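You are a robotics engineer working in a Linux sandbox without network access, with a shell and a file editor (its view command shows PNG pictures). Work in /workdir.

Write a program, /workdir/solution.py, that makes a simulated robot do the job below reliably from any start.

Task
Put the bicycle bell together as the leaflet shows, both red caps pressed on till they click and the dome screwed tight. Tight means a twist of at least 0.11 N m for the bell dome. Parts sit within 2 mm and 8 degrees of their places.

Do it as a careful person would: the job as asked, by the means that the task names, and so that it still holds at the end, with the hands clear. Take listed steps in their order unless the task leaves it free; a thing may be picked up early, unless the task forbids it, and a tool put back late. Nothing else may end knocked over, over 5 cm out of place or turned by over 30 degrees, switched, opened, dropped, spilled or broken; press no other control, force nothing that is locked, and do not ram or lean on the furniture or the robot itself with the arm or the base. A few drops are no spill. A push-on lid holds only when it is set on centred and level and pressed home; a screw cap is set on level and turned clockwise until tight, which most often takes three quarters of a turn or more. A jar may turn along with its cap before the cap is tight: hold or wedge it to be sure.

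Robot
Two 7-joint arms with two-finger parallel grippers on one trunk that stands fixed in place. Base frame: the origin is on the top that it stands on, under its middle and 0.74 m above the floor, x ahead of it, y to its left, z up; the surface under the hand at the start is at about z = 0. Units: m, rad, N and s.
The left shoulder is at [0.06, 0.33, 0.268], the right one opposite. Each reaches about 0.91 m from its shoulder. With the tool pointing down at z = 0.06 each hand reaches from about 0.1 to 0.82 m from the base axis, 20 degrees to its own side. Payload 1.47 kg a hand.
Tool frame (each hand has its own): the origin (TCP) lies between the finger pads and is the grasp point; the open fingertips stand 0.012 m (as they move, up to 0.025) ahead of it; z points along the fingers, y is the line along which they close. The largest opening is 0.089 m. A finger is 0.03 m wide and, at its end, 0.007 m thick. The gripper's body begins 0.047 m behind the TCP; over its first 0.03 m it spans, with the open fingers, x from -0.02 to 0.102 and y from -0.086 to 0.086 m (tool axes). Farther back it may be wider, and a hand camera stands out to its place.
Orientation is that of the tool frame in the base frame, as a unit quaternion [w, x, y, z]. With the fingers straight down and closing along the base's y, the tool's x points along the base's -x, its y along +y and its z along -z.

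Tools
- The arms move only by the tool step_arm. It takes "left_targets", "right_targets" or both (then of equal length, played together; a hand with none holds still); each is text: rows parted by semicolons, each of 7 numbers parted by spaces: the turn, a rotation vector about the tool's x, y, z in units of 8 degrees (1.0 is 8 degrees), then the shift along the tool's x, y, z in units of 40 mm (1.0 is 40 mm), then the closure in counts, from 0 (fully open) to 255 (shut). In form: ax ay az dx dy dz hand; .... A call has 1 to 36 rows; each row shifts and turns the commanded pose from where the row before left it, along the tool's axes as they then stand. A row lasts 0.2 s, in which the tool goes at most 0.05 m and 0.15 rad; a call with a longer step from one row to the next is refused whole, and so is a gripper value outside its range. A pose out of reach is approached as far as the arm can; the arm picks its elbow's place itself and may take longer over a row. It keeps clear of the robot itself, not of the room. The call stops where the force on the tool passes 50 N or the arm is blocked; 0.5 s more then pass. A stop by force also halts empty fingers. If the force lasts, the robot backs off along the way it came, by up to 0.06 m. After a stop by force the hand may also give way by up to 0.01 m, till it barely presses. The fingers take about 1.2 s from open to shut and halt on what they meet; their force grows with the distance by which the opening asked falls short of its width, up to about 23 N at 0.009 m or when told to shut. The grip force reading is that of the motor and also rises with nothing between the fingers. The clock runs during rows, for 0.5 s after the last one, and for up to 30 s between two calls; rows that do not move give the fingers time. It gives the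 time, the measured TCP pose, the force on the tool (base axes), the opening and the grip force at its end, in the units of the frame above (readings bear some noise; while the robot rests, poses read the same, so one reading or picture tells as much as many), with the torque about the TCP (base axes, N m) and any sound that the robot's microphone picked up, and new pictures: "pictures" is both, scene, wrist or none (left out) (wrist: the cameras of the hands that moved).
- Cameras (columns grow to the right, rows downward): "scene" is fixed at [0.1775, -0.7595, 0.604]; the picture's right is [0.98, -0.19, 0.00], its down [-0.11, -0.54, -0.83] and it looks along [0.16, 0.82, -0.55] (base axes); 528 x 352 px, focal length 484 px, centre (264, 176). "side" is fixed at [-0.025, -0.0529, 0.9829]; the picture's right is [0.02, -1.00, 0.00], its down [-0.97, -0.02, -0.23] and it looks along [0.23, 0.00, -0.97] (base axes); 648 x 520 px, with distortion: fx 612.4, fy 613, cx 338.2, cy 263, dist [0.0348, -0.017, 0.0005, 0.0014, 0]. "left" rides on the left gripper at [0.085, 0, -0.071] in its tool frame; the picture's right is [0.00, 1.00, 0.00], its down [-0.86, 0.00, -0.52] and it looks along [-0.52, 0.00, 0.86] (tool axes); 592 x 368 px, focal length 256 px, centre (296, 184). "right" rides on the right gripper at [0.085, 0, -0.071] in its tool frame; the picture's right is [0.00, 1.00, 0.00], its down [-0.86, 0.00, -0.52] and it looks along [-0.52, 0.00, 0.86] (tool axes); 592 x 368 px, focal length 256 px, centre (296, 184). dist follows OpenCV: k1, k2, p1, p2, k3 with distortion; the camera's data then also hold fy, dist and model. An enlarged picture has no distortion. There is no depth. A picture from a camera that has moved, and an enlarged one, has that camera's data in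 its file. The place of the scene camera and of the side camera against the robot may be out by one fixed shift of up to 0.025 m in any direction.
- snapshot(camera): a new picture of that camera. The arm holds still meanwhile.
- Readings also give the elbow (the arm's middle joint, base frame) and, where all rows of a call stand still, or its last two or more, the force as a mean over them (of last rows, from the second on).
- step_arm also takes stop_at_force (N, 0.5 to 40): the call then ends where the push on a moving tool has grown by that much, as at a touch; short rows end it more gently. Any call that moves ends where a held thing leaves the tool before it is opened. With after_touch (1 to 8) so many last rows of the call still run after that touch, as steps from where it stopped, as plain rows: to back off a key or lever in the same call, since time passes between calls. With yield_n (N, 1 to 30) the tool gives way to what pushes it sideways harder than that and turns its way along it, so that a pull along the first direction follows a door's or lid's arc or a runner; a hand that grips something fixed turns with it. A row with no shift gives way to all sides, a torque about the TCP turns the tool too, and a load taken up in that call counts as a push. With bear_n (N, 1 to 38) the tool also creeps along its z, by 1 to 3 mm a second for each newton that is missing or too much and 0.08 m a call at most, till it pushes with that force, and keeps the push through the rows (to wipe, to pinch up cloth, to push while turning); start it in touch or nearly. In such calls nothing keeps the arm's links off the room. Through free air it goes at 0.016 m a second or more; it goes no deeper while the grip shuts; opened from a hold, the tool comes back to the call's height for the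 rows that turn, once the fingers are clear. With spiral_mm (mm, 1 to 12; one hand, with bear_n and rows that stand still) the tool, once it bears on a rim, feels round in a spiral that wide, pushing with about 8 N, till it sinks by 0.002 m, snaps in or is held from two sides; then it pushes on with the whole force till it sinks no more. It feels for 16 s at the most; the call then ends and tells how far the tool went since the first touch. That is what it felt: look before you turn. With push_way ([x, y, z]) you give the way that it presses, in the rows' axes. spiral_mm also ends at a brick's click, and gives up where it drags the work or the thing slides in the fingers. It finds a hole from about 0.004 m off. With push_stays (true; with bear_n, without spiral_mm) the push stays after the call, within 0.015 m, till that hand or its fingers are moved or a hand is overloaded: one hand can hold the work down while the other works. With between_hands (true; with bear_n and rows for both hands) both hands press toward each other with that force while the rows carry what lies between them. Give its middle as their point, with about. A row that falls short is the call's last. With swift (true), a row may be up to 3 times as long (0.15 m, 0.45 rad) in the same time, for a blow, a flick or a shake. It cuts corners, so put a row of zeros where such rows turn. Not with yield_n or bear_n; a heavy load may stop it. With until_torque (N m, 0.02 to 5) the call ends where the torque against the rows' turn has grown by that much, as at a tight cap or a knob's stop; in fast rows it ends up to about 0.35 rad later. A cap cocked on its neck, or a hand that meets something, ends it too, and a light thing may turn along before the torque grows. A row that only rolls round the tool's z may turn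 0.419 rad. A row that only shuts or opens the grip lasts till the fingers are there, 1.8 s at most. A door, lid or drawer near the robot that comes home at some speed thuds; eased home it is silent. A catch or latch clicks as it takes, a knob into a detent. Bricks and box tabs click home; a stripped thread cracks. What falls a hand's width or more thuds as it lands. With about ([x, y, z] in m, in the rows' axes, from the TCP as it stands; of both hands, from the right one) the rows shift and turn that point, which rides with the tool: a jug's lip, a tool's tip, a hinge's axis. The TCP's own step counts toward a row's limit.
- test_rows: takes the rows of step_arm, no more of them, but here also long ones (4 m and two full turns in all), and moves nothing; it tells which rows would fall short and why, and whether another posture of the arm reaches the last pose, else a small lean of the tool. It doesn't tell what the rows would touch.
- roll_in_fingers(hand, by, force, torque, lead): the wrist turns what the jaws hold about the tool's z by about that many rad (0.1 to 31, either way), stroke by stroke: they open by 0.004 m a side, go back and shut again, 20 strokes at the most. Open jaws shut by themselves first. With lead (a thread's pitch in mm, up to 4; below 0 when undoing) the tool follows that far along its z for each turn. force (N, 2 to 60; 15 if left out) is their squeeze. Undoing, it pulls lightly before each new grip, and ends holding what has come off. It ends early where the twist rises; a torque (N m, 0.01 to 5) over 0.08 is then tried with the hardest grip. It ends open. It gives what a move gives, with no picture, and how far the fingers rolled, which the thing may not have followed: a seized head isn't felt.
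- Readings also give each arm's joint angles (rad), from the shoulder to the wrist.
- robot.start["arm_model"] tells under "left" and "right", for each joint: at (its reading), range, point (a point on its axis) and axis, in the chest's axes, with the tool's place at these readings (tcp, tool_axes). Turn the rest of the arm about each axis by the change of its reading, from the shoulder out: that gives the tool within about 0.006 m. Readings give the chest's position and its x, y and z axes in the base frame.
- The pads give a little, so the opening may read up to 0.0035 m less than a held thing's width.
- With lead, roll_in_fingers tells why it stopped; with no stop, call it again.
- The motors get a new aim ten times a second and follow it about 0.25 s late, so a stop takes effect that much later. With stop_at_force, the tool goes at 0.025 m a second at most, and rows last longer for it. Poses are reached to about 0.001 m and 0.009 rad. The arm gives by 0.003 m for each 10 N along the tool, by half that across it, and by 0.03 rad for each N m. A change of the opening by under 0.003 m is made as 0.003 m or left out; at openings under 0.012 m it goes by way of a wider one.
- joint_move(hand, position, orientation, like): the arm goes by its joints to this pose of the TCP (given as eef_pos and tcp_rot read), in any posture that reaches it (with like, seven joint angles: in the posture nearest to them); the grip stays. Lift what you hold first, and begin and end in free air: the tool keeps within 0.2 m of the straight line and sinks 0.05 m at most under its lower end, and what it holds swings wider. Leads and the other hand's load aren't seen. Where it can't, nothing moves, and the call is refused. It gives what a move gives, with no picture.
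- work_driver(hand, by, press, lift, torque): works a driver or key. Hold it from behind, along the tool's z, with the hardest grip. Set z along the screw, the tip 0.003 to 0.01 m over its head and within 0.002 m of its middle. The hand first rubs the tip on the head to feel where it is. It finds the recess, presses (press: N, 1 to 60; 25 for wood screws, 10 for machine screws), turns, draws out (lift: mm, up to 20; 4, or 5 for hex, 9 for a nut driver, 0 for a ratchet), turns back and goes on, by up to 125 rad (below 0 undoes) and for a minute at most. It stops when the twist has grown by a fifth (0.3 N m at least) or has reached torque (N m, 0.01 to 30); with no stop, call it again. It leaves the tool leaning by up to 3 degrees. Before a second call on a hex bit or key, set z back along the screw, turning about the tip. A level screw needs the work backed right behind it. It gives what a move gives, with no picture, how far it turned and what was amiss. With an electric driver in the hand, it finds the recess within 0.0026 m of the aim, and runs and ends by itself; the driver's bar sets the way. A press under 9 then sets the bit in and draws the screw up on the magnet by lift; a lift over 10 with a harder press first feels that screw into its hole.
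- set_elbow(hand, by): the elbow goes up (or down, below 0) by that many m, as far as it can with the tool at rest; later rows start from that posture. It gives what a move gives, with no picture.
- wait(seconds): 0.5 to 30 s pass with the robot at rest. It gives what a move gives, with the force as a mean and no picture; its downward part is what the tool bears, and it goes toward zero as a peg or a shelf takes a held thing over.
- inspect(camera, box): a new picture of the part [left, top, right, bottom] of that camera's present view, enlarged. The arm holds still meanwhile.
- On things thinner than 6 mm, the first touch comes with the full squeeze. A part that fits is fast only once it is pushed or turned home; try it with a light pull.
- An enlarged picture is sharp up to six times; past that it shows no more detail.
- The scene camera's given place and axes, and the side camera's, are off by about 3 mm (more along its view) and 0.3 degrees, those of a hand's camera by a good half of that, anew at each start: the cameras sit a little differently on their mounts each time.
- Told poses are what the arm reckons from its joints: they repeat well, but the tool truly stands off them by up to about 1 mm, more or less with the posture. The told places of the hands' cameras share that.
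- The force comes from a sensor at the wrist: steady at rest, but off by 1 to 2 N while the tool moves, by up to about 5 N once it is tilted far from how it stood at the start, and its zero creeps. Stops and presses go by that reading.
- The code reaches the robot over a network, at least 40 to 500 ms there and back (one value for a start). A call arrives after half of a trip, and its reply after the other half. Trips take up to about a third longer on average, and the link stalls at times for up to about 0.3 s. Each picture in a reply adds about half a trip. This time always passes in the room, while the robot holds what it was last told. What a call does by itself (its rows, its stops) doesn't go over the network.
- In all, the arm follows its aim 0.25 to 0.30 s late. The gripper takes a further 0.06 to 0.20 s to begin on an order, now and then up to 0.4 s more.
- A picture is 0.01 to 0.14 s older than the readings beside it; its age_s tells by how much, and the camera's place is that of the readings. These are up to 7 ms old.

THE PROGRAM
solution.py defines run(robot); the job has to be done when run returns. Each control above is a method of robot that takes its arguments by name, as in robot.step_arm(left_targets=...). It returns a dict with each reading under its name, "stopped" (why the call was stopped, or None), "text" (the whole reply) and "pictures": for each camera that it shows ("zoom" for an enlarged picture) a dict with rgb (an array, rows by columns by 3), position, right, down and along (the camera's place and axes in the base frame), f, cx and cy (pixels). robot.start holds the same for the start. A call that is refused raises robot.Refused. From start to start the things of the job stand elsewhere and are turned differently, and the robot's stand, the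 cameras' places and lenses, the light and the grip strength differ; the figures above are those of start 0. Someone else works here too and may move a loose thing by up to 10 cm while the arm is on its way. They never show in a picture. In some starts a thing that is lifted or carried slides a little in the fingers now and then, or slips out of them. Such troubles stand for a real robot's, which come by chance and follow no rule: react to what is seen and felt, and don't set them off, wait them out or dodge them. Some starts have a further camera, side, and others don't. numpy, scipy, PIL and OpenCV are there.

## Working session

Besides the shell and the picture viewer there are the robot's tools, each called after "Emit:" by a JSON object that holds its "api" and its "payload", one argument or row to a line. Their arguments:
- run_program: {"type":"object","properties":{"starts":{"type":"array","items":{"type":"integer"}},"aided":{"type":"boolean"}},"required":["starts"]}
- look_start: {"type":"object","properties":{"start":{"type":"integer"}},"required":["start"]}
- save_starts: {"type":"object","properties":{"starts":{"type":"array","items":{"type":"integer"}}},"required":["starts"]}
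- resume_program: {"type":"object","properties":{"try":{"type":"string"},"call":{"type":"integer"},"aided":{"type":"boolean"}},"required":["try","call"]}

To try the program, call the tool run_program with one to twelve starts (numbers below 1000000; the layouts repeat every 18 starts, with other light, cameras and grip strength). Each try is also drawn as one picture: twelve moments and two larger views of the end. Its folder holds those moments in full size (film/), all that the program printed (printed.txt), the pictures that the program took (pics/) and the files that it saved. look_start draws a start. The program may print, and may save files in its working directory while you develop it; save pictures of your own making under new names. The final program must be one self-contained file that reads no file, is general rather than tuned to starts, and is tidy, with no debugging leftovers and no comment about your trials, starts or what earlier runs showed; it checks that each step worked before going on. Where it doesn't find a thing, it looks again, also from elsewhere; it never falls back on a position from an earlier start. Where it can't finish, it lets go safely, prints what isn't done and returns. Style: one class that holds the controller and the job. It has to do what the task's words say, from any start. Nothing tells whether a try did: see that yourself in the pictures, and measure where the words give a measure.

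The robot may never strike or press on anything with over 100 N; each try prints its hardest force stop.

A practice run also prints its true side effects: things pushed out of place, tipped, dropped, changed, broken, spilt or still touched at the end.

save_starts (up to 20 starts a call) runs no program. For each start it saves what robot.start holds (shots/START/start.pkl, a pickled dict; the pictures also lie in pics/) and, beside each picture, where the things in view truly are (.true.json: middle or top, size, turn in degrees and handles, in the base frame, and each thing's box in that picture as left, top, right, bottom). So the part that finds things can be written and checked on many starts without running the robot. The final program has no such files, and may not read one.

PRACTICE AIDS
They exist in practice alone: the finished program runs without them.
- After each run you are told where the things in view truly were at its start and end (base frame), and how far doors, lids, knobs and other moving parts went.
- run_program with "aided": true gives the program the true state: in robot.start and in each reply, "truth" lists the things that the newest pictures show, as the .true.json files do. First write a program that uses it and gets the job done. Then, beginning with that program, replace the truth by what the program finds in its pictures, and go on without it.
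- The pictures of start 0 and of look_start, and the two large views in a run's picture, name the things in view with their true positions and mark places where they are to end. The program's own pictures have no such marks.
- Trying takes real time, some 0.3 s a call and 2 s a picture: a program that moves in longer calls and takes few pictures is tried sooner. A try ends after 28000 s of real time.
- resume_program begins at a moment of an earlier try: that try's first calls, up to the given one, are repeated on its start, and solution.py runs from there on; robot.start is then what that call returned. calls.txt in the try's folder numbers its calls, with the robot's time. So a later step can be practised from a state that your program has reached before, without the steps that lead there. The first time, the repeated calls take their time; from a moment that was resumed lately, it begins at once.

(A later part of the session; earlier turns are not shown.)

```bash
cd /workdir; cat src/a_geo.py src/b_vis.py
```

```text
"""Puts the bicycle bell together: lever, gear, rotor, two rings, two caps and the dome.

Lengths are in mm and angles in degrees; a pose is a 4 x 4 matrix. Things are found by colour in
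the hand cameras' pictures and then measured by fitting the edges of their shapes.
"""
from collections import Counter, namedtuple

import cv2
import numpy as np
from scipy.spatial.transform import Rotation

# ---------------------------------------------------------------------------------- poses


def pose(at=(0, 0, 0), turn=(0, 0, 0)):
    """The pose with this origin and this rotation vector."""
    matrix = np.eye(4)
    matrix[:3, :3] = Rotation.from_rotvec(np.array(turn, float), degrees=True).as_matrix()
    matrix[:3, 3] = at
    return matrix


def shift(x=0.0, y=0.0, z=0.0):
    return pose((x, y, z))


def spin(angle):
    return pose(turn=(0, 0, angle))


def inverse(matrix):
    return np.linalg.inv(matrix)


def carry(matrix, points):
    return np.asarray(points, float) @ matrix[:3, :3].T + matrix[:3, 3]


def turn_of(matrix):
    return Rotation.from_matrix(matrix[:3, :3]).as_rotvec(degrees=True)


def yaw_of(matrix):
    return np.degrees(np.arctan2(matrix[1, 0], matrix[0, 0]))


def tilt_of(matrix):
    return np.degrees(np.arccos(np.clip(matrix[2, 2], -1, 1)))


def wrap(angle, period=360):
    return (angle + period / 2) % period - period / 2


def hand_pose(at, facing, pitch=0.0):
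    """Fingers down, with the hand's camera on the side that `facing` points to."""
    return pose(at, (0, 0, facing)) @ pose(turn=(180, 0, 0)) @ pose(turn=(0, pitch, 0))


# ---------------------------------------------------------------------------------- shapes
# A shape is a list of pieces. A piece may have "edges" (rows of point and tangent), "planes"
# that bound it and hide what lies behind, and a "cone" or "hull" whose outline depends on the eye.


def line(a, b, pitch=0.8):
    a, b = np.array(a, float), np.array(b, float)
    length = np.linalg.norm(b - a)
    count = max(2, round(length / pitch))
    along = (np.arange(count)[:, None] + 0.5) / count
    return np.hstack([a + along * (b - a), np.tile((b - a) / length, (count, 1))])


def circle(radius, z, at=(0, 0)):
    count = int(np.clip(8 * radius, 12, 100))
    angle = (np.arange(count) + 0.5) * 2 * np.pi / count
    c, s = np.cos(angle), np.sin(angle)
    return np.stack([at[0] + radius * c, at[1] + radius * s, z + 0 * c, -s, c, 0 * c], 1)


def marks(*edges):
    return {"edges": np.vstack(edges)}


def rod(radius, z0, z1, show="", at=(0, 0), top=None):
    """An upright cylinder or cone; `show` picks its t(op), b(ottom) and s(ide) edges."""
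    top = radius if top is None else top
    taper = (radius - top) / (z1 - z0)
    angle = np.linspace(0, 2 * np.pi, 24, endpoint=False)
    normals = np.stack([np.cos(angle), np.sin(angle), taper + 0 * angle], 1)
    sides = np.column_stack([normals, normals @ [*at, z0] + 0.99 * radius])
    rims = [circle(r, z, at) for r, z, key in ((top, z1, "t"), (radius, z0, "b")) if key in show]
    piece = {"planes": np.vstack([sides, [0, 0, 1, z1], [0, 0, -1, -z0]])}
    if rims:
        piece["edges"] = np.vstack(rims)
    if "s" in show:
        piece["cone"] = (np.array(at, float), radius, top, z0, z1)
    return piece


def slab(corners, z0, z1, show="", pitch=0.8):
    """An upright prism on a convex, anticlockwise outline."""
    planes, edges = [[0, 0, 1, z1], [0, 0, -1, -z0]], []
    for a, b in zip(corners, [*corners[1:], corners[0]]):
        normal = np.array([b[1] - a[1], a[0] - b[0]]) / np.hypot(b[0] - a[0], b[1] - a[1])
        planes.append([*normal, 0, normal @ a])
        ends = {"t": ((*a, z1), (*b, z1)), "b": ((*a, z0), (*b, z0)), "s": ((*a, z0), (*a, z1))}
        edges += [line(*ends[key], pitch) for key in show]
    return {"planes": np.array(planes), **(marks(*edges) if edges else {})}


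def box(x0, x1, y0, y1):
    return [(x0, y0), (x1, y0), (x1, y1), (x0, y1)]


def turned(corners, angle):
    return [tuple(carry(spin(angle), (x, y, 0))[:2]) for x, y in corners]


def outline(shape, eye):
    """All edges of a shape as seen from `eye`, both in the shape's own frame."""
    edges = [piece["edges"] for piece in shape if "edges" in piece]
    for piece in shape:
        if "cone" in piece:
            at, r0, r1, z0, z1 = piece["cone"]
            x, y, z = eye - [*at, z0]
            spread = np.arccos(np.clip((r0 - (r0 - r1) / (z1 - z0) * z) / np.hypot(x, y), -1, 1))
            for angle in np.arctan2(y, x) + np.array([spread, -spread]):
                way = np.array([np.cos(angle), np.sin(angle)])
                edges.append(line([*(at + r0 * way), z0], [*(at + r1 * way), z1]))
        if "hull" in piece:
            ahead = -eye / np.linalg.norm(eye)
            rays = piece["hull"] - eye
            flat = rays @ np.linalg.svd([ahead])[2][1:].T / (rays @ ahead)[:, None]
            rim = piece["hull"][cv2.convexHull(np.float32(1000 * flat), returnPoints=False)[:, 0]]
            tangents = np.roll(rim, -1, 0) - np.roll(rim, 1, 0)
            edges.append(np.hstack([rim, tangents / np.linalg.norm(tangents, axis=1)[:, None]]))
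    return np.vstack(edges)


def hidden(shape, points, eye):
    """Which points the shape hides from `eye`, all in the shape's own frame."""
    covered = np.zeros(len(points), bool)
    for planes in (piece["planes"] for piece in shape if "planes" in piece):
        rate = (eye - points) @ planes[:, :3].T
        reach = (planes[:, 3] - 0.06 - points @ planes[:, :3].T) / np.where(rate == 0, 1e-9, rate)
        covered |= np.where(rate < 0, reach, 0).max(1) < np.where(rate >= 0, reach, 1).min(1)
    return covered


def tip_reach(width):
    """How far the fingertips stand ahead of the TCP at this opening."""
    return np.sqrt(55 ** 2 - (width / 2 - 9) ** 2) - 30


FINGER_AXES = np.array([[0, 1, 0, 0], [0, 0, 1, 0], [1, 0, 0, 0], [0, 0, 0, 1.0]])


def fingers(width, margin=0.0):
    """Both fingers; FINGER_AXES is this shape's pose in the tool frame."""
    tip, shape = tip_reach(width) + margin, []

    def plate(end, length, half, radius):
        angles = np.radians([0, 45, 90])
        near = [(end - radius + radius * np.sin(a), radius - half - radius * np.cos(a)) for a in angles]
        return [(end - length, -half), *near, *[(x, -y) for x, y in near[::-1]], (end - length, half)]

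    for side in (1, -1):
        face, joint, back, strip = (side * (width / 2 + d) for d in (-margin, 1.9, 7 + margin, 12.5))
        shape += [slab(plate(tip, 38.4, 16 + margin, 2.6), *sorted((joint, back)), "tb", 1.5),
                  slab(plate(tip - 0.5, 36.5, 14.7 + margin, 2.4), *sorted((face, joint)), "b" if side > 0 else "t", 1.5),
                  slab(plate(tip - 8, 42, 7, 6.6), *sorted((back, strip))),
                  slab(box(tip - 70, tip - 44, -16, 16), *sorted((joint, joint + side * 28))),
                  marks(*[line((tip - z, x, a + 0.3 * side), (tip - z, x, b - 0.3 * side), 0.3) for z, x, a, b in
                          ((0.76, 15.24, joint, back), (1.2, 14, face, joint))])]
    return shape


# The stand's origin is the foot of the centre post; the notch for the lever faces its -x.
LEVER_PIN, GEAR_PIN, PEGS = (-20, -2), (0, -14), ((0, 15.5), (0, -15.5))
STAND = [
    rod(28, -1, 0, "b"), marks(circle(28, 4), circle(26.2, 4)),
    rod(4, 0, 3, "ts"), rod(2.5, 3, 29, "s"), rod(2.5, 29, 30, "t", top=1.6),
    rod(2, 0, 8.2, "s", LEVER_PIN), rod(2, 8.2, 9, "t", LEVER_PIN, 1.2),
    rod(1.55, 0, 8.9, "s", GEAR_PIN), rod(1.55, 8.9, 9.6, "t", GEAR_PIN, 0.77),
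    slab(box(-15.8, 15.8, 32.8, 49.6), -63, -7.3, "t", 2), slab(box(-12, 12, -45, 32), -32, -6),
    slab(box(-31.6, 31.6, -61.4, 61.4), -72, -63, "t", 4),
    *[slab([(x + u, y + v) for a in range(0, 360, 60) for u, v in turned([(5.94, 0)], a)], -63, -57.8, "t", 2)
      for x in (-22.9, 22.9) for y in (-52.8, 52.8)]]

# A part's origin is the top of its bore, the dome's the middle of its rim.
LEVER = [rod(4.8, -7, 0, "ts"), marks(circle(2.85, 0)),
         slab(box(-20.1, -16.5, -7.7, 7.7), -6.2, 6.1, "tbs"), slab(box(-16.5, -4, -3.55, 3.55), -7, -4.7, "tb"),
         slab(turned([(3, -3.1), (18.74, -6.1), (19.3, 0), (18.74, 6.1), (3, 3.1)], -31.35), -7, -4.44, "tb")]
GEAR = [rod(8.6, -5, 0), marks(circle(1.8, 0)),
        *[slab(turned([(8.55, -1.03), (10.3, -0.58), (10.3, 0.58), (8.55, 1.03)], a), -5, 0) for a in range(0, 360, 18)],
        marks(*[line((*p, 0), (*q, 0), 0.9) for a in range(0, 360, 18)
                for tooth in [turned([(8.55, -1.03), (10.3, -0.58), (10.3, 0.58), (8.55, 1.03), (8.45, 1.66)], a)]
                for p, q in zip(tooth, tooth[1:])])]
ROTOR = [rod(6, -9, 0, "ts"), marks(circle(3.24, 0)), rod(4, -16.5, -9),
         slab(box(-4.95, 4.95, -20.4, 20.4), -8, -5.5, "tb"),
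         *[piece for peg in PEGS for piece in (rod(2.5, -5.5, -2.5, "t", peg), rod(1.6, -2.5, 0.9, "s", peg),
                                               rod(1.6, 0.9, 1.5, "t", peg, 1.0))]]
RING = [rod(7, -3, 0, "tbs"), marks(circle(3.83, 0))]
CAP = [rod(5, -7, -1, "tbs"), rod(5, -1, 0, "t", top=4)]
DOME_PROFILE = [(29, 0), (29, 4), (28.8, 8), (28.3, 11), (27.5, 14), (26.4, 16.5), (25, 19), (23.3, 21.2),
                (21.2, 23.2), (18.5, 25), (15, 26.6), (11, 27.8), (6.25, 28.6)]
DOME = [{"hull": np.vstack([circle(r, z)[:, :3] for r, z in DOME_PROFILE])},
        marks(circle(6.25, 30), circle(6.25, 30)), rod(6.25, 28.6, 30, "b"),
        *[rod(r0 - 0.3, z0, z1, top=r1 - 0.3) for (r0, z0), (r1, z1) in zip(DOME_PROFILE[::2], DOME_PROFILE[2::2])]]

# ---------------------------------------------------------------------------------- fitting
# A view holds a picture ("rgb", and smoothed as "soft"), its lens ("f", "centre"), the poses of
# the "camera" and the "tool", and the "screens": (shape, pose) pairs that stand in the way.


def project(view, points):
    local = carry(inverse(view["camera"]), points)
    return view["centre"] + view["f"] * local[..., :2] / local[..., 2:]


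def ground(view, pixels, z):
    """Where the rays through these pixels meet the level plane at height z."""
    flat = (np.asarray(pixels, float) - view["centre"]) / view["f"]
    rays = np.concatenate([flat, np.ones_like(flat[..., :1])], -1) @ view["camera"][:3, :3].T
    eye = view["camera"][:3, 3]
    return eye + rays * (z - eye[2]) / np.minimum(rays[..., 2:], -1e-3)


def slide(view, where, other, axis):
    """The pose slid along its ray from the camera until it is level with the other along this axis."""
    ray = where[:3, 3] - view["camera"][:3, 3]
    return shift(*ray * ((other - where)[:3, 3] @ axis) / (ray @ axis)) @ where


def crisp(view):
    """The view with soft reflections taken out, for the mirror-bright dome."""
    return {**view, "soft": 2 * (view["soft"] - cv2.GaussianBlur(view["soft"], (0, 0), 2))}


def screened(view, points):
    covered = np.zeros(len(points), bool)
    for shape, where in view["screens"]:
        covered |= hidden(shape, carry(inverse(where), points), carry(inverse(where), view["camera"][:3, 3]))
    return covered


def trace(view, shape, where, whole=False):
    """The shape's visible edge points, their pixels and normals, and how many it could show."""
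    eye = view["camera"][:3, 3]
    edges = outline(shape, carry(inverse(where), eye))
    points = carry(where, edges[:, :3])
    pixels = project(view, points)
    tangents = project(view, carry(where, edges[:, :3] + 0.1 * edges[:, 3:])) - pixels
    normals = tangents[:, ::-1] * [-1, 1] / (np.linalg.norm(tangents, axis=1)[:, None] + 1e-9)
    facing = ~hidden(shape, edges[:, :3], carry(inverse(where), eye))
    framed = ((pixels > 4) & (pixels < np.array(view["rgb"].shape[1::-1]) - 4)).all(1)
    seen = facing & (framed | whole) & ~screened(view, points)
    return points[seen], pixels[seen], normals[seen], facing.sum()


def nearest_edges(view, pixels, normals, span):
    """How far along each normal the nearest clear edge lies, and its contrast."""
    steps = np.arange(-span - 1, span + 1.01, 0.5)
    spots = pixels[:, None] + steps[:, None] * normals[:, None] - 0.5
    across = normals[:, None, ::-1] * [-1, 1]
    profile = sum(cv2.remap(view["soft"], np.float32(spots + side * across), None, cv2.INTER_LINEAR,
                            borderMode=cv2.BORDER_REPLICATE) for side in (-1.5, 0, 1.5)) / 3
    slope = np.linalg.norm(profile[:, 2:] - profile[:, :-2], axis=2)
    peak = (slope[:, 1:-1] >= slope[:, :-2]) & (slope[:, 1:-1] >= slope[:, 2:])
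    merit = np.minimum(slope[:, 1:-1], 0.5) * peak * np.exp(-0.5 * (steps[2:-2] / (0.6 * span)) ** 2)
    rows, best = np.arange(len(pixels)), merit.argmax(1)
    before, top, after = (slope[rows, best + k] for k in range(3))
    offsets = steps[best + 2] + 0.25 * (before - after) / np.minimum(before - 2 * top + after, -1e-6)
    return offsets, np.where(merit.max(1) > 0, top, 0)


def fit(views, shape, guess, slack, start=None, spans=(8, 6, 4, 3, 2.5, 2.5)):
    """Refines a pose against the edges in all views. `slack` is how far it may be from `guess`,
    along and about its own axes. Returns it with the share of its edges that every view shows."""
    where, share = guess if start is None else start, 0.0
    stiffness = np.diag(1 / np.array(slack, float) ** 2)
    for span in spans:
        rates, offsets, weights, share = [], [], [], 1.0
        for view in views:
            points, pixels, normals, total = trace(view, view.get("shape", shape), where)
            if len(points) < 10:
                return where, 0.0
            offset, contrast = nearest_edges(view, pixels, normals, span)
            local = carry(inverse(view["camera"]), points)
            pull = np.column_stack([normals, -(normals * local[:, :2]).sum(1) / local[:, 2]])
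            pull = (pull * view["f"] / local[:, 2:]) @ view["camera"][:3, :3].T @ where[:3, :3]
            rates.append(np.hstack([pull, np.radians(np.cross(carry(inverse(where), points), pull))]))
            offsets.append(offset * (contrast > 0))
            weights.append(np.clip(contrast / 0.4 - 0.2, 0, 1) * min(4, 150 / len(points)))
            share = min(share, np.sum((contrast > 0.16) & (np.abs(offset) < 1.3)) / max(len(points), total / 2))
        rates, offsets, weights = np.vstack(rates), np.concatenate(offsets), np.concatenate(weights)
        gap = inverse(where) @ guess
        gap, step = np.r_[gap[:3, 3], turn_of(gap)], np.zeros(6)
        for _ in range(5):
            trust = weights / (1 + ((offsets - rates @ step) / (span / 3.5)) ** 2)
            step = np.linalg.solve(rates.T * trust @ rates + stiffness, rates.T * trust @ offsets + stiffness @ gap)
        where = where @ pose(step[:3], step[3:])
    return where, share


def search(view, shape, guesses, radius, keep=3):
    """Slides each guess over the picture, by up to `radius`, and returns the best placings."""
    small = cv2.resize(view["soft"], None, fx=0.5, fy=0.5, interpolation=cv2.INTER_AREA)
    gx, gy = (cv2.Sobel(small, cv2.CV_32F, *order) / 8 for order in ((1, 0), (0, 1)))
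    power = (gx * gx + gy * gy).sum(2) + 0.06
    field = np.dstack([(gx * gx - gy * gy).sum(2) / power, 2 * (gx * gy).sum(2) / power])
    field = cv2.GaussianBlur(field, (0, 0), 0.8)
    found = []
    for guess in guesses:
        points, pixels, normals, _ = trace(view, shape, guess, whole=True)
        if len(points) < 10:
            continue
        depth = carry(inverse(view["camera"]), points)[:, 2].mean()
        reach = int(radius * view["f"] / depth / 2) + 1
        size = 2 * reach + 1
        padded = np.pad(field, ((size, size), (size, size), (0, 0)))
        score = np.zeros((size, size), np.float32)
        for (u, v), (nx, ny) in zip((pixels // 2).astype(int) + reach + 1, normals):
            if 0 <= u <= padded.shape[1] - size and 0 <= v <= padded.shape[0] - size:
                score += padded[v:v + size, u:u + size] @ np.float32([nx * nx - ny * ny, 2 * nx * ny])
        v, u = np.unravel_index(score.argmax(), score.shape)
        move = view["camera"][:3, :3] @ [u - reach, v - reach, 0] * 2 * depth / view["f"]
        found.append((score.max() / len(points), shift(*move) @ guess))
    return [where for _, where in sorted(found, key=lambda entry: -entry[0])[:keep]]


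def sight(view, shape, guesses, radius, slack):
    """The best fit in one view, from guesses that may be up to `radius` off."""
    fits = [fit([view], shape, start, slack) for start in search(view, shape, guesses, radius)]
    return max(fits, key=lambda result: result[1], default=(guesses[0], 0.0))


def cross_sight(views, shape, guesses, radius, slack):
    """The fit in the second of two views, slid along its ray to where the first view's ray crosses."""
    (first, first_share), (where, share) = (sight(view, shape, guesses, radius, slack) for view in views)
    rays = np.array([fitted[:3, 3] - view["camera"][:3, 3] for fitted, view in zip((first, where), views)])
    rays /= np.linalg.norm(rays, axis=1)[:, None]
    gap = (first - where)[:3, 3]
    slides = np.linalg.solve(rays @ rays.T + 0.003 * np.eye(2), rays @ gap)
    if first_share < 0.5 or np.linalg.norm(gap - slides @ rays) > 1.5:
        return where, min(share, first_share, 0.4)
    return shift(*slides[1] * rays[1]) @ where, share
```

```bash
cd /workdir; cat src/b_wsee.py src/b_xkin.py src/d_find.py; cat dev/mk2.sh; ls runs | tail -12
```

```text
# ---------------------------------------------------------------------------------- colours
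GRID = 1.5


def ramp(values, low, high):
    return np.clip((values - low) / (high - low), 0, 1)


def colours(view, table):
    """How much each pixel looks like each kind of thing, given the table top's colour."""
    red, green, blue = np.moveaxis(np.log((cv2.GaussianBlur(np.float32(view["rgb"]), (0, 0), 0.6) + 4) / table), 2, 0)
    warm, cool = red - green, blue - green
    grey = ramp(cool, 0.08, 0.18) * ramp(warm, -0.42, -0.32)
    return {"stand": ramp(-warm, 0.33, 0.45), "paper": grey * ramp(green, -0.1, 0.1),
            "lever": ramp(cv2.medianBlur(np.uint8(np.clip(60 * green + 150, 0, 255)), 41) / 60 - 2.5 - green, 0.4, 0.8)
            * ramp(warm, -0.33, -0.25),  "gear": grey * ramp(green, 0.15, 0.4),
            "rotor": ramp(-cool, 0.28, 0.45), "ring": ramp(-cool, 0.06, 0.16) * ramp(-warm, -0.1, 0),
            "cap": ramp(warm, 0.15, 0.35), "dome": grey * ramp(green, -0.7, -0.3)}


def plan_view(view, image, z):
    """The image laid flat on the plane at height z, and the place of each of its cells."""
    xs, ys = np.arange(-20, 620, GRID), view["camera"][1, 3] + np.arange(-450, 450, GRID)
    cells = np.stack([*np.meshgrid(xs, ys, indexing="ij"), np.full((len(xs), len(ys)), z)], -1)
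    pixels = np.float32(project(view, cells) - 0.5)
    pixels[carry(inverse(view["camera"]), cells)[..., 2] < 20] = -9
    return cv2.remap(np.float32(image), pixels, None, cv2.INTER_LINEAR), cells


def patches(view, likeness, z, inner, outer):
    """Places where the likeness fills a disc of the inner radius and ends within the outer."""
    flat, cells = plan_view(view, likeness, z)
    steps = GRID * np.arange(-int((outer + 8) / GRID), int((outer + 8) / GRID) + 1)
    radius = np.hypot(*np.meshgrid(steps, steps))
    core, rim = radius <= inner, (radius >= outer) & (radius <= outer + 8)
    score = cv2.filter2D(flat, -1, np.float32(core / core.sum() - 1.5 * rim / rim.sum()))
    found = []
    while score.max() > 0.1 and len(found) < 12:
        best = np.unravel_index(score.argmax(), score.shape)
        found.append(cells[best])
        score[np.linalg.norm(cells - cells[best], axis=2) < outer] = 0
    return found


def paper_edge(view, likeness):
    """Points along the near, lower edges of the leaflets that stand on the table."""
    flat, cells = plan_view(view, likeness, 0)
    solid = cv2.morphologyEx(np.uint8(flat > 0.5), cv2.MORPH_CLOSE, np.ones((3, 3), np.uint8))
    count, labels, stats, _ = cv2.connectedComponentsWithStats(solid)
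    far = stats[:, cv2.CC_STAT_TOP] * GRID > 300
    sheets = (far & (stats[:, cv2.CC_STAT_AREA] * GRID ** 2 > 5000))[labels]
    columns = np.flatnonzero(sheets.any(0))[::4]
    return cells[sheets.argmax(0)[columns], columns, :2]


def table_ends(view):
    """How far to either side the table top is seen to go on, judged by its colour under the hand."""
    flat, cells = plan_view(view, cv2.GaussianBlur(np.float32(view["rgb"]), (0, 0), 1.5), 0)
    flat, ys = flat[(cells[:, 0, 0] > 60) & (cells[:, 0, 0] < 400)], cells[0, :, 1]
    hue = np.log((flat[..., ::2] + 4) / (flat[..., 1:2] + 4))
    usual = np.median(hue[:, np.abs(ys - ys.mean()) < 150].reshape(-1, 2), 0)
    ys = ys[(np.abs(hue - usual).max(2) < 0.1).mean(0) > 0.25]
    return [ys.min(), ys.max()] if len(ys) else []


# ---------------------------------------------------------------------------------- arm and hand
HANDS = ("left", "right")
SIDE = {"left": 1, "right": -1}
WRISTS = (0, 150, -150)
OPEN = 88.9


def arm_chain(arm, angles):
    """The tool's pose at these joint angles, and a point and the axis of every joint."""
    link, points, axes = shift(*arm["chest"]), [], []
    for point, axis, change in zip(arm["point"], arm["axis"], angles - arm["at"]):
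        points.append(carry(link, point))
        axes.append(link[:3, :3] @ axis)
        joint = np.eye(4)
        joint[:3, :3] = cv2.Rodrigues(axis * np.radians(change))[0]
        joint[:3, 3] = point - joint[:3, :3] @ point
        link = link @ joint
    return link @ arm["tool"], np.array(points), np.array(axes)


def joint_angles(arm, goal, wrist):
    """Joint angles that reach the goal with the forearm rolled by `wrist`, or None.
    Unrolled, the wrist lies between shoulder and hand; rolled over, the hand gets nearer the base."""
    x, y = goal[:2, 3] - arm["point"][0, :2]
    bearing, sense = np.degrees(np.arctan2(y, x)), np.sign(arm["axis"][0, 2])
    twist = sense * (bearing - yaw_of(goal))
    angles = np.array([sense * bearing, -20, 0, 130, 0, 70, twist], float)
    if wrist:
        angles += [0.4 * wrist, -10, -0.4 * wrist, 20, wrist, -120, 180]
    free = [0, 1, 2, 3, 5, 6]
    for _ in range(40):
        tool, points, axes = arm_chain(arm, angles)
        error = np.r_[goal[:3, 3] - tool[:3, 3], 4 * turn_of(goal @ inverse(tool))]
        if np.linalg.norm(error) < 0.3:
            angles[[0, 2, 6]] = wrap(angles[[0, 2, 6]])
            return angles if np.all((angles > arm["range"][:, 0]) & (angles < arm["range"][:, 1])) else None
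        rates = np.hstack([np.radians(np.cross(axes, tool[:3, 3] - points)), 4 * axes])[free]
        step = np.linalg.solve(rates @ rates.T + 0.02 * np.eye(6), rates @ error)
        angles[free] += step / max(1, np.abs(step).max() / 20)
    return None


def strain(arm, angles):
    """How awkward a posture is for its joints."""
    margins = np.minimum(angles - arm["range"][:, 0], arm["range"][:, 1] - angles)
    nearness = np.clip(1 - margins / [30, 20, 20, 8, 10, 10, 45], 0, 1)
    return 4 * np.sum(nearness ** 2) + abs(angles[6]) / 300 + 0.5 * bool(angles[4])


def hand_cloud(width):
    """Points on the underside of fingers, gripper body and camera, in the tool frame."""
    def sheet(x0, x1, y0, y1, z):
        xs, ys = np.linspace(x0, x1, int((x1 - x0) / 8) + 2), np.linspace(y0, y1, int((y1 - y0) / 8) + 2)
        return [(x, side * y, z) for x in xs for y in ys for side in (1, -1)]
    tip, inner = tip_reach(width), width / 2
    return np.array(sheet(-16, 16, inner, inner + 7, tip) + sheet(-8, 8, inner, inner + 13, tip - 8)
                    + sheet(-20, 20, inner, inner + 28, tip - 40) + sheet(-22, 22, 0, inner + 42, -47)
                    + sheet(20, 104, 0, 18, -50) + sheet(-55, 40, 0, 50, -75))


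    # ------------------------------------------------------------------------------ finding

    def calibrate(self):
        """Finds how the camera truly sits on the hand from pictures of its own fingers."""
        for y in (0, 150, -150):
            self.swing(hand_pose((340, SIDE[self.hand] * (200 + y), 340), 0, 12))
            views = []
            for width in (60, 24):
                self.move(width=width)
                view = self.look(carry(self.tool(), (0, 0, 8)), 55)
                views.append({**view, "screens": [], "shape": fingers(self.width()),
                              "camera": self.told_mount[self.hand]})
            start = search(views[1], views[1]["shape"], [FINGER_AXES], 6)[0]
            where, share = max((fit(views, None, FINGER_AXES, (2, 2, 2, 0.2, 0.2, 0.05), start @ shift(x=along),
                                    (12, 10, 8, 6, 4, 3, 2.5, 2.5)) for along in (-3, 0, 3)),
                               key=lambda result: result[1])
            if share > 0.55:
                self.mount[self.hand] = FINGER_AXES @ inverse(where) @ self.told_mount[self.hand]
                self.calibrated.add(self.hand)
                return
        raise Hitch(f"the {self.hand} camera does not show its fingers")

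    def assembly(self):
        """The stand and the parts on it, as (shape, pose) pairs."""
        return [(KINDS[name].shape, stand @ seat) for stand in self.known["stand"]
                for name, seat in [("stand", np.eye(4)), *self.fitted]]

    def identify(self, name, view, place, radius):
        """Fits a kind of thing, turned any way, near a place."""
        kind = KINDS[name]
        upright = shift(place[0], place[1], kind.rest)
        if name == "dome":
            leaning = [upright @ shift(z=6) @ spin(a) @ pose(turn=(14, 0, 0)) @ spin(-a) for a in range(0, 360, 45)]
            return sight(crisp(view), DOME, [upright, *leaning], radius, (5, 5, 2, 4, 4, 0.1))
        guesses = [upright @ spin(angle) for angle in range(0, kind.period or 1, 6 if name == "gear" else 9)]
        return sight(view, kind.shape, guesses, radius, (5, 5, 1.5, 0.3, 0.3, 10 if kind.period else 0.1))

    def scan(self, y, wanted):
        """Looks over the table from one station and takes a close look at whatever may be wanted."""
        self.rise(140)
        self.move(width=0)
        self.swing(hand_pose((340, y, 320), 0, 12))
        view = self.look()
        likeness = colours(view, np.median(np.float32(view["rgb"][60:230]).reshape(-1, 3), 0) + 4)
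        self.paper = np.vstack([self.paper, paper_edge(view, likeness["paper"])])
        for name, count in wanted.items():
            kind, misses = KINDS[name], 0
            view["screens"] = [(fingers(0, 1), view["tool"] @ FINGER_AXES), *self.assembly()]
            for place in patches(view, likeness[name], 20, *kind.patch):
                if len(self.known[name]) >= count or misses >= 3:
                    break
                taken = any(np.linalg.norm(where[:2, 3] - place[:2]) < KINDS[other].patch[1] + 4
                            for other in KINDS if other != "stand" for where in self.known[other])
                if taken or screened(view, [place])[0] or self.paper_gap(place[None]) < 0:
                    continue
                close = self.look(place + (0, 0, 25 * (name == "stand")), 2.6 * kind.patch[1] + 20)
                close["screens"] += self.assembly()
                where, share = self.identify(name, close, place, 12 + kind.patch[1] / 2)
                if share > 0.62:
                    self.known[name].append(where)
                else:
                    misses += 1

    def survey(self):
        """Goes from station to station until the stand and all parts that are still loose are known."""
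        def missing():
            wanted = Counter(["stand", *[name for name, _ in reversed(STEPS[len(self.fitted):])]])
            return {name: count for name, count in wanted.items() if len(self.known[name]) < count}

        self.use("left")
        self.known.update({name: [] for name, _ in STEPS})
        for y in (200, -60, 330, -300):
            if not self.known["stand"]:
                self.scan(y, missing())
        for offset in (-120, 120, 0, -270, 270, -190, 190):
            if self.known["stand"] and missing():
                self.scan(self.known["stand"][0][1, 3] + offset, missing())

#!/bin/bash
cd /workdir; cat src/[a-y]_*.py "$@" > solution.py
022_start1
022_start10
022_start13
022_start15
022_start4
023_start0
024_start0
024_start1
024_start10
024_start13
024_start3
024_start4
```

```bash
cd /workdir; for s in 0 1; do echo "#### $s"; grep -n "refused\|no reach\|HITCH\|== \|plans\|swing" runs/024_start$s/trace.txt | cut -c1-260 | head -70; done
```

```text
#### 0
2:5 swing r [ 300. -370.  520.] 0 err [0.4 0.  0.1] F [ 0.5  0.3 -0.1] Tz 0.00 w 88.9 [ -8 -31  -1  95   0 116  -9]  
4:10 swing l [300. 370. 520.] 0 err [ 0.4 -0.2 -0.3] F [ 0.1  0.3 -0.4] Tz 0.01 w 88.9 [ -8 -31  -1  95   0 116  -9]  
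5:12 swing l [340. 200. 340.] -0 err [0.1 0.4 0.7] F [-0.   0.3 -0.4] Tz 0.01 w 88.9 [ 18 -43   8 137   0  74  24]  
12:18 swing l [340. 200. 320.] -0 err [-0.2  0.1  0.8] F [0.2 0.1 0.1] Tz 0.01 w 0.0 [ 18 -43   8 141   1  71  24]  
24:27 swing l [339.9 -60.  319.9] -0 err [0.6 0.2 0.6] F [0. 0. 0.] Tz 0.00 w 0.0 [ -4 -10  58 110  -1  69  55]  
26:== pick lever
27:   plans 10 0.1s [(2.1, 'r', 0, 0, 0), (3.7, 'r', -150, 0, 0), (3.7, 'l', -150, 0, 0)]
28:30 swing l [300. 370. 520.] 0 err [-0.1 -0.5  0.1] F [ 0.5 -0.  -0.1] Tz 0.00 w 0.0 [-10 -31   0  95   0 116  -9]  
29:32 swing r [ 340. -200.  340.] 0 err [-0.2  0.4  0.5] F [ 0.   0.2 -0.1] Tz 0.01 w 88.9 [ 18 -43   8 137   0  75  24]  
35:38 swing r [263.8  61.4 189.9] 73 err [ 0.  -0.1 -1. ] F [ 0.1  0.1 -0.3] Tz 0.00 w 24.1 [ 61  -3   2 126   0  57 -11]  
45:== place lever [  0.04  18.32  26.41 127.15 126.46   0.88]
47:56 swing r [ 185.5 -127.7  202.8] 80 err [-0.2 -0.7  0.5] F [ 0.   0.2 -0.4] Tz 0.01 w 4.3 [ 58 -50   0 160   1  68 -22]  
59:== pick gear
60:   plans 323 1.7s [(0.7, 'r', 0, 54, 0), (0.7, 'l', 0, 54, 0), (0.9, 'r', 0, 54, 0)]
63:76 swing r [316.6 122.7 190. ] 173 err [-0.3 -0.   0. ] F [0.4 0.1 0.1] Tz 0.00 w 15.8 [  57   12    3  109    0   60 -112]  
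75:== place gear [  6.69  -0.    20.46 105.75 145.51  -0.25]
77:94 swing r [ 258.1 -146.1  197.6] 108 err [ 0.2 -0.2  0. ] F [0.1 0.3 0.1] Tz 0.01 w 18.4 [ 43 -40   0 156   0  64 -65]  
93:== pick rotor
94:   plans 43 0.3s [(0.2, 'r', 0, 180, 0), (1.4, 'r', 0, 0, 0), (1.7, 'r', -150, 180, 0)]
97:112 swing r [181.5  67.8 189.8] 83 err [ 0.9 -0.2 -0.5] F [0.3 0.2 0. ] Tz 0.00 w 28.4 [ 71  -8   2 132   0  56 -10]  
107:== place rotor [   0.42    0.     17.21 -126.91 -127.35   -0.26]
109:128 swing r [ 234.6 -130.1  203.8] 90 err [0.2 0.5 0.5] F [ 0.2 -0.1  0.1] Tz 0.00 w 11.9 [ 48 -41   1 156   0  65 -41]  
121:== pick ring
122:   plans 266 1.7s [(1.6, 'r', -150, 264, 0), (1.9, 'l', 0, 264, 0), (2.2, 'r', 150, 264, 0)]
124:157 swing r [ 330. -250.  290.] 180 err [-0.   0.1 -0. ] F [-0.1  0.4 -0.2] Tz 0.00 w 21.2 [ -72  -33   61  119 -151  -80  -21]  
125:158 swing r [ 275.6 -188.3  190. ] 174 err [-0.3 -0.2  0.2] F [-0.1  0.3 -0.5] Tz 0.00 w 21.2 [ -49  -30   63  135 -150  -63    2]  
135:== place ring [   7.04   -0.     20.27 -126.95  127.36    0.24]
137:176 swing r [234.3  32.7 203.9] -90 err [-0.6  0.7 -0.6] F [-0.2  0.3  0. ] Tz 0.00 w 14.0 [ -67  -30  112  101 -150  -69  -53]  
150:== pick ring
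151:   plans 216 2.8s [(2.3, 'r', 150, 48, 0), (2.3, 'r', 150, 72, 0), (2.5, 'r', 150, 264, 0)]
154:202 swing r [ 330. -250.  290.] -0 err [-0.2 -0.2  0.6] F [ 0.1 -0.4 -0.3] Tz 0.00 w 22.0 [ 16 -39   1 141   1  79  16]  
155:209 swing r [ 330. -250.  290.] -180 err [-0.1 -0.3  0.7] F [-0.3 -0.1  0.2] Tz 0.02 w 22.0 [105 -32 -61 119 152 -80  53]  
156:211 swing r [ 251.3 -283.8  190. ] 138 err [ 0.2 -0.3  0.6] F [ 0.1 -0.1  0.2] Tz 0.01 w 22.0 [ 80 -37 -44 147 152 -64  97]  
166:== place ring [   6.98   -0.01   20.64 -127.09 -127.46    0.04]
168:230 swing r [ 330. -250.  290.] -0 err [ 228.   -11.6 -150.9] F [-0.2 -0.4 -0. ] Tz -0.05 w 14.0 [ 76 -36 -40 126 100 -27  43] FAIL 
169:   refused right [ 330. -250.  290.] 0 [ 17. -39.  -0. 141.   0.  79.  17.] 4 it found no way there; nothing moved
170:234 swing r [ 330. -120.  290.] 0 err [ 217.   -62.7 -163.4] F [0.6 0.  0.6] Tz 0.04 w 14.0 [108 -27 -54 114 103 -27  58] FAIL 
171:   refused right [ 330. -120.  290.] 0 [ 38. -27.  -0. 132.   0.  75.  38.] 4 it found no way there; nothing moved
172:239 swing r [ 330. -380.  290.] -0 err [ 210.5   90.1 -150.8] F [ 0.8 -0.   0.5] Tz -0.01 w 14.0 [ 47 -36 -39 127 102 -26  15] FAIL 
173:   refused right [ 330. -380.  290.] 0 [-10. -41.  -0. 142.   0.  79. -10.] 4 it found no way there; nothing moved
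174:244 swing r [ 400. -150.  290.] -0 err [ 224.1    4.3 -189.6] F [0.3 0.1 0.1] Tz 0.03 w 14.0 [109 -25 -65 104 103 -29  46] FAIL 
175:   refused right [ 400. -150.  290.] 0 [ 28. -18.  -0. 125.   0.  73.  28.] 4 it found no way there; nothing moved
176:249 swing r [ 400. -300.  290.] 0 err [ 216.3   63.8 -163.3] F [ 0.6 -0.2  0.5] Tz -0.03 w 14.0 [ 77 -29 -54 114 101 -29  26] FAIL 
177:   refused right [ 400. -300.  290.] 0 [  5. -27.  -0. 132.   0.  75.   5.] 4 it found no way there; nothing moved
178:   refused right [380. -30. 290.] 0 [ 43.  -8.  -0. 115.   0.  73.  43.] 4 own
179:253 swing r [ 330. -250.  290.] -0 err [ 228.3  -11.5 -151.2] F [ 0.2 -0.2 -0.2] Tz -0.01 w 14.0 [ 77 -36 -41 126 100 -28  43] FAIL 
180:   refused right [ 330. -250.  290.] 0 [ 17. -39.  -0. 141.   0.  79.  17.] 4 it found no way there; nothing moved
181:258 swing r [ 330. -120.  290.] 0 err [ 216.8  -63.  -163.5] F [0.7 0.1 0.2] Tz 0.07 w 14.0 [107 -27 -53 114 102 -27  60] FAIL 
182:   refused right [ 330. -120.  290.] 0 [ 38. -27.  -0. 132.   0.  75.  38.] 4 it found no way there; nothing moved
183:263 swing r [ 330. -380.  290.] -0 err [ 210.3   89.6 -151.1] F [ 0.4  0.  -0.3] Tz 0.00 w 14.0 [ 47 -36 -39 127 101 -27  16] FAIL 
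184:   refused right [ 330. -380.  290.] 0 [-10. -41.  -0. 142.   0.  79. -10.] 4 it found no way there; nothing moved
185:268 swing r [ 400. -150.  290.] -0 err [ 224.6    4.  -189.6] F [0.6 0.4 0.4] Tz 0.08 w 14.0 [110 -25 -65 105 101 -30  47] FAIL 
186:   refused right [ 400. -150.  290.] 0 [ 28. -18.  -0. 125.   0.  73.  28.] 4 it found no way there; nothing moved
187:273 swing r [ 400. -300.  290.] 0 err [ 216.6   64.3 -163.5] F [ 0.6 -0.2 -0.1] Tz -0.02 w 14.0 [ 76 -28 -54 114 101 -28  27] FAIL 
188:   refused right [ 400. -300.  290.] 0 [  5. -27.  -0. 132.   0.  75.   5.] 4 it found no way there; nothing moved
189:   refused right [380. -30. 290.] 0 [ 43.  -8.  -0. 115.   0.  73.  43.] 4 own
190:HITCH the hand cannot get to the bell
192:277 swing r [ 252.3 -282.2  189.9] 138 err [ 0.1 -0.2  0. ] F [-0.2  0.7 -0. ] Tz 0.01 w 14.0 [ 81 -36 -45 147 153 -64  97]  
200:301 swing r [ 330. -250.  290.] -0 err [0.1 0.4 0.3] F [ 0.5 -0.5 -0.3] Tz 0.02 w 22.0 [ 16 -40   0 141   0  79  16]  
201:303 swing r [ 300. -370.  520.] 0 err [-0.1  0.2 -0. ] F [ 0.1 -0.4 -0.3] Tz 0.03 w 22.0 [ -9 -31   0  95   0 116 -10]  
203:306 swing l [ 340.  -179.4  320.1] -0 err [-0.1  0.7  0.5] F [0.3 0.4 0.3] Tz 0.02 w 0.0 [ 90  19 -31  83  -1  75  61]  
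210:312 swing l [340.   60.6 320. ] -0 err [ 0.1 -0.6 -0.1] F [0.1 0.3 0.5] Tz 0.05 w 0.0 [ 25 -26  19 128   0  68  43]  
213:== pick ring
214:   plans 217 2.5s [(2.5, 'r', 150, 72, 0), (2.6, 'r', 150, 264, 0), (2.6, 'r', 150, 48, 0)]
215:318 swing l [300. 370. 520.] 0 err [-0.5 -0.  -0.6] F [ 0.2  0.5 -0.1] Tz 0.02 w 0.0 [ -9 -31   0  95   0 116  -9]  
216:326 swing r [ 330. -250.  290.] -180 err [-0.2 -0.1 -0.4] F [-0.1  0.7 -0.4] Tz 0.03 w 22.0 [104 -32 -60 119 152 -80  53]  
217:327 swing r [ 268.4 -255.2  190. ] 162 err [0.7 0.2 0.6] F [-0.1  0.3  0.2] Tz 0.03 w 22.0 [ 91 -32 -50 142 152 -63  77]  
227:== place ring [  7.17   0.03  20.25 127.15 127.27  -0.35]
229:345 swing r [ 330. -250.  290.] -0 err [ 228.7  -11.6 -150.8] F [ 0.5 -0.3 -0.4] Tz 0.00 w 13.7 [ 77 -36 -41 126 101 -28  42] FAIL 
230:   refused right [ 330. -250.  290.] 0 [ 17. -39.  -0. 141.   0.  79.  17.] 4 it found no way there; nothing moved
#### 1
2:4 swing r [ 300. -370.  520.] 0 err [ 0.5  0.3 -0.1] F [-0.5 -0.2 -0. ] Tz 0.00 w 88.7 [ -9 -31   0  95   0 116  -9]  
4:10 swing l [300. 370. 520.] -0 err [-0.2 -0.2  0.2] F [0.1 0.1 0.2] Tz 0.00 w 88.7 [ -8 -31  -1  95   0 116  -9]  
5:12 swing l [340. 200. 340.] -0 err [-0.  -0.   0.1] F [ 0.7  0.1 -0.5] Tz 0.00 w 88.7 [ 18 -43   8 137   0  74  24]  
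12:17 swing l [340. 200. 320.] -0 err [ 0.1 -0.  -0.1] F [ 0.2  0.  -0.2] Tz 0.00 w 0.0 [ 18 -44   8 141   1  71  24]  
25:26 swing l [ 340.  -179.6  320.1] -0 err [0.3 0.9 0.1] F [-0.2  0.2 -0.1] Tz 0.01 w 0.0 [ 91  19 -31  83  -1  75  62]  
29:== pick lever
30:   plans 11 0.1s [(2.1, 'l', 0, 0, 0), (2.1, 'r', 0, 0, 0), (3.5, 'l', -150, 0, 0)]
31:31 swing l [310.7 177.6 189.8] -83 err [-0.4 -0.1 -0. ] F [ 0.  -0.3  0. ] Tz -0.01 w 0.0 [ 31 -34   0 154   0  60 -51]  
41:== place lever [   0.19  -18.45   25.03  127.12 -126.9    -0.7 ]
43:48 swing l [209.   10.5 198.8] -100 err [ 0.1 -0.8  0.4] F [ 0.  -0.   0.2] Tz 0.00 w 4.4 [ 63 -20   2 142   1  59 -36]  
79:== pick gear
80:   plans 320 1.7s [(0.7, 'l', 0, 90, 0), (1.1, 'r', 0, 90, 0), (1.1, 'r', 0, 90, 0)]
83:98 swing l [210.1  59.5 190. ] 18 err [-0.1  0.2 -0.1] F [0.1 0.1 0.2] Tz 0.00 w 16.0 [ 59 -30   2 151   2  59  77]  
96:== place gear [  -4.95    0.03   19.2   145.49 -105.87   -0.28]
98:115 swing l [214.8 -12.3 195.2] -72 err [ 0.4 -0.3 -0.1] F [ 0.  -0.   0.4] Tz -0.01 w 18.4 [ 65 -16   1 139   0  57  -6]  
114:== pick rotor
115:   plans 42 0.3s [(1.7, 'l', -150, 0, 0), (1.9, 'l', -150, 180, 0), (2.0, 'r', 0, 180, 0)]
118:138 swing l [330. 250. 290.] -180 err [-0.6 -0.2  0.1] F [ 0.1 -0.2  0.1] Tz 0.00 w 28.6 [ -72  -33   61  119 -151  -80  -21]  
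119:140 swing l [187.9  41.8 190. ] 108 err [0.1 0.2 0.2] F [-0.1  0.1  0.5] Tz 0.00 w 28.6 [ -36  -28   84  123 -149  -63  -41]  
129:== place rotor [ -0.09  -0.01  17.51 127.09 127.4   -0.02]
131:158 swing l [ 234.8 -129.8  203.5] 90 err [-0.3 -0.2 -0.4] F [ 0.2 -0.1  0.4] Tz 0.00 w 11.9 [ -86  -43  133   71 -149  -78  -42]  
143:== pick ring
144:   plans 287 1.8s [(0.7, 'l', 0, 264, 0), (1.2, 'l', 0, 0, 0), (1.3, 'l', 0, 72, 0)]
146:186 swing l [330. 250. 290.] -0 err [-0.1  0.3 -0. ] F [0.2 0.2 0.3] Tz -0.01 w 20.7 [ 16 -40   1 141   0  79  16]  
147:190 swing l [ 295.2 -189.4  190. ] 174 err [-0.1 -0.9 -0.5] F [-0.1  0.   0.2] Tz 0.00 w 20.7 [  63   21    3   96   -1   63 -120]  
157:== place ring [   6.82   -0.01   20.44  127.44 -127.1     0.03]
159:207 swing l [234.9  32.1 204.1] -90 err [-0.4 -0.1  0.2] F [-0.   0.   0.5] Tz 0.00 w 13.9 [ 57 -23   2 144   1  59 -31]  
172:== pick ring
173:   plans 205 3.0s [(2.5, 'r', 150, 72, 0), (2.6, 'r', 150, 48, 0), (2.7, 'r', 150, 264, 0)]
176:227 swing l [300. 370. 520.] -0 err [-0.9  0.1 -0.1] F [0.2 0.3 0.6] Tz 0.00 w 21.8 [ -9 -31   0  95   0 116  -9]  
177:229 swing r [ 340. -200.  340.] 0 err [ 0.1 -0.4 -0.3] F [-0.   0.5  0.1] Tz 0.00 w 88.7 [ 18 -43   8 137   0  75  24]  
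183:239 swing r [ 330. -250.  290.] -180 err [ 0.2 -0.6 -0.5] F [ 0.1  0.3 -0.1] Tz -0.01 w 24.1 [104 -32 -60 119 152 -80  54]  
184:241 swing r [ 283.9 -255.8  190. ] 162 err [ 0.5 -0.1  0.1] F [ 0.2 -0.1 -0.1] Tz -0.02 w 24.1 [ 93 -30 -54 140 152 -62  74]  
194:== place ring [   7.72    0.     20.37 -127.28 -127.15    0.31]
196:258 swing r [ 330. -250.  290.] 0 err [ 228.3  -11.4 -151.7] F [0.8 2.6 0.7] Tz 0.35 w 13.6 [ 77 -36 -41 126 100 -28  43] FAIL 
197:   refused right [ 330. -250.  290.] 0 [ 16. -39.   0. 141.   0.  79.  16.] 4 it found no way there; nothing moved
198:263 swing r [ 330. -120.  290.] -0 err [ 216.8  -62.5 -163.9] F [0.3 2.2 0.7] Tz 0.26 w 13.6 [107 -27 -53 114 103 -27  58] FAIL 
199:   refused right [ 330. -120.  290.] 0 [ 38. -27.   0. 132.   0.  75.  38.] 4 it found no way there; nothing moved
200:267 swing r [ 330. -380.  290.] 0 err [ 210.7   89.7 -151. ] F [1.4 2.9 0.8] Tz 0.38 w 13.6 [ 47 -36 -38 127 101 -26  16] FAIL 
201:   refused right [ 330. -380.  290.] 0 [-11. -41.   0. 142.   0.  79. -11.] 4 it found no way there; nothing moved
202:273 swing r [ 400. -150.  290.] 0 err [ 224.4    3.8 -189.8] F [0.8 2.5 0.4] Tz 0.35 w 13.6 [109 -25 -65 104 102 -29  46] FAIL 
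203:   refused right [ 400. -150.  290.] 0 [ 28. -18.   0. 125.   0.  73.  28.] 4 it found no way there; nothing moved
204:277 swing r [ 400. -300.  290.] -0 err [ 216.5   63.5 -163. ] F [0.6 2.6 0.7] Tz 0.36 w 13.6 [ 77 -29 -54 114 101 -29  26] FAIL 
205:   refused right [ 400. -300.  290.] 0 [  5. -27.   0. 132.   0.  75.   5.] 4 it found no way there; nothing moved
206:   refused right [380. -30. 290.] 0 [ 43.  -8.   0. 115.   0.  73.  43.] 4 own
207:282 swing r [ 330. -250.  290.] 0 err [ 228.   -11.4 -150.9] F [0.2 2.3 0.8] Tz 0.31 w 13.6 [ 76 -36 -41 126 102 -27  41] FAIL 
208:   refused right [ 330. -250.  290.] 0 [ 16. -39.   0. 141.   0.  79.  16.] 4 it found no way there; nothing moved
209:286 swing r [ 330. -120.  290.] -0 err [ 216.1  -63.3 -163.9] F [0.1 1.9 0.2] Tz 0.22 w 13.6 [107 -27 -53 114 102 -27  59] FAIL 
210:   refused right [ 330. -120.  290.] 0 [ 38. -27.   0. 132.   0.  75.  38.] 4 it found no way there; nothing moved
211:290 swing r [ 330. -380.  290.] 0 err [ 210.9   89.2 -151.1] F [0.9 2.9 0.7] Tz 0.37 w 13.6 [ 47 -36 -38 127 101 -26  17] FAIL 
212:   refused right [ 330. -380.  290.] 0 [-11. -41.   0. 142.   0.  79. -11.] 4 it found no way there; nothing moved
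213:296 swing r [ 400. -150.  290.] 0 err [ 224.5    3.7 -189.7] F [0.4 2.3 0.5] Tz 0.32 w 13.6 [109 -25 -65 105 101 -30  47] FAIL 
214:   refused right [ 400. -150.  290.] 0 [ 28. -18.   0. 125.   0.  73.  28.] 4 it found no way there; nothing moved
215:300 swing r [ 400. -300.  290.] -0 err [ 216.4   64.4 -163.3] F [0.9 2.7 0.3] Tz 0.37 w 13.6 [ 77 -29 -54 114 101 -29  26] FAIL 
216:   refused right [ 400. -300.  290.] 0 [  5. -27.   0. 132.   0.  75.   5.] 4 it found no way there; nothing moved
217:   refused right [380. -30. 290.] 0 [ 43.  -8.   0. 115.   0.  73.  43.] 4 own
218:HITCH the hand cannot get to the bell
220:304 swing r [ 285.  -256.7  190. ] 162 err [-0.1 -0.1 -0.1] F [ 0.1  0.1 -0.3] Tz -0.01 w 13.6 [ 92 -30 -55 139 152 -62  74]  
228:326 swing r [ 330. -250.  290.] 0 err [-0.5  0.9 -0.1] F [-0.1 -0.5  0. ] Tz -0.01 w 22.4 [ 16 -40   0 141   0  79  16]  
229:328 swing r [ 300. -370.  520.] 0 err [-0.3  0.3  0.3] F [-0.5  0.  -0.1] Tz -0.01 w 22.4 [ -9 -31  -1  95   0 116  -9]  
231:333 swing l [ 340.  -180.1  320.1] -0 err [ 0.8 -0.9  0.1] F [ 0.1  0.  -0.1] Tz 0.00 w 0.0 [ 90  18 -31  83  -1  75  61]  
238:339 swing l [340.  60. 320.] -0 err [-0.3  0.3 -0.1] F [0. 0. 0.] Tz 0.00 w 0.0 [ 25 -26  19 128   0  68  43]  
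241:== pick ring
242:   plans 205 2.8s [(2.5, 'r', 150, 72, 0), (2.6, 'r', 150, 48, 0), (2.7, 'r', 150, 264, 0)]
243:345 swing l [300. 370. 520.] -0 err [-0.2 -0.  -0.2] F [ 0.1 -0.  -0.2] Tz -0.01 w 0.0 [ -9 -31   0  95   0 116  -9]  
244:352 swing r [ 330. -250.  290.] -180 err [-0.   0.4  0.2] F [ 0.1  0.2 -0.3] Tz -0.01 w 22.4 [104 -32 -60 119 152 -80  54]  
245:354 swing r [ 284.2 -256.5  190. ] 162 err [-0.1 -0.3  0.4] F [ 0.   0.1 -0.2] Tz -0.01 w 22.4 [ 92 -30 -54 140 152 -62  74]  
255:== place ring [   7.25    0.02   20.5  -127.18 -127.05   -0.23]
257:372 swing r [ 330. -250.  290.] 0 err [ 228.6  -11.9 -151.3] F [0.8 2.4 0.9] Tz 0.34 w 13.6 [ 77 -36 -40 127  99 -28  44] FAIL 
258:   refused right [ 330. -250.  290.] 0 [ 16. -39.   0. 141.   0.  79.  16.] 4 it found no way there; nothing moved
```

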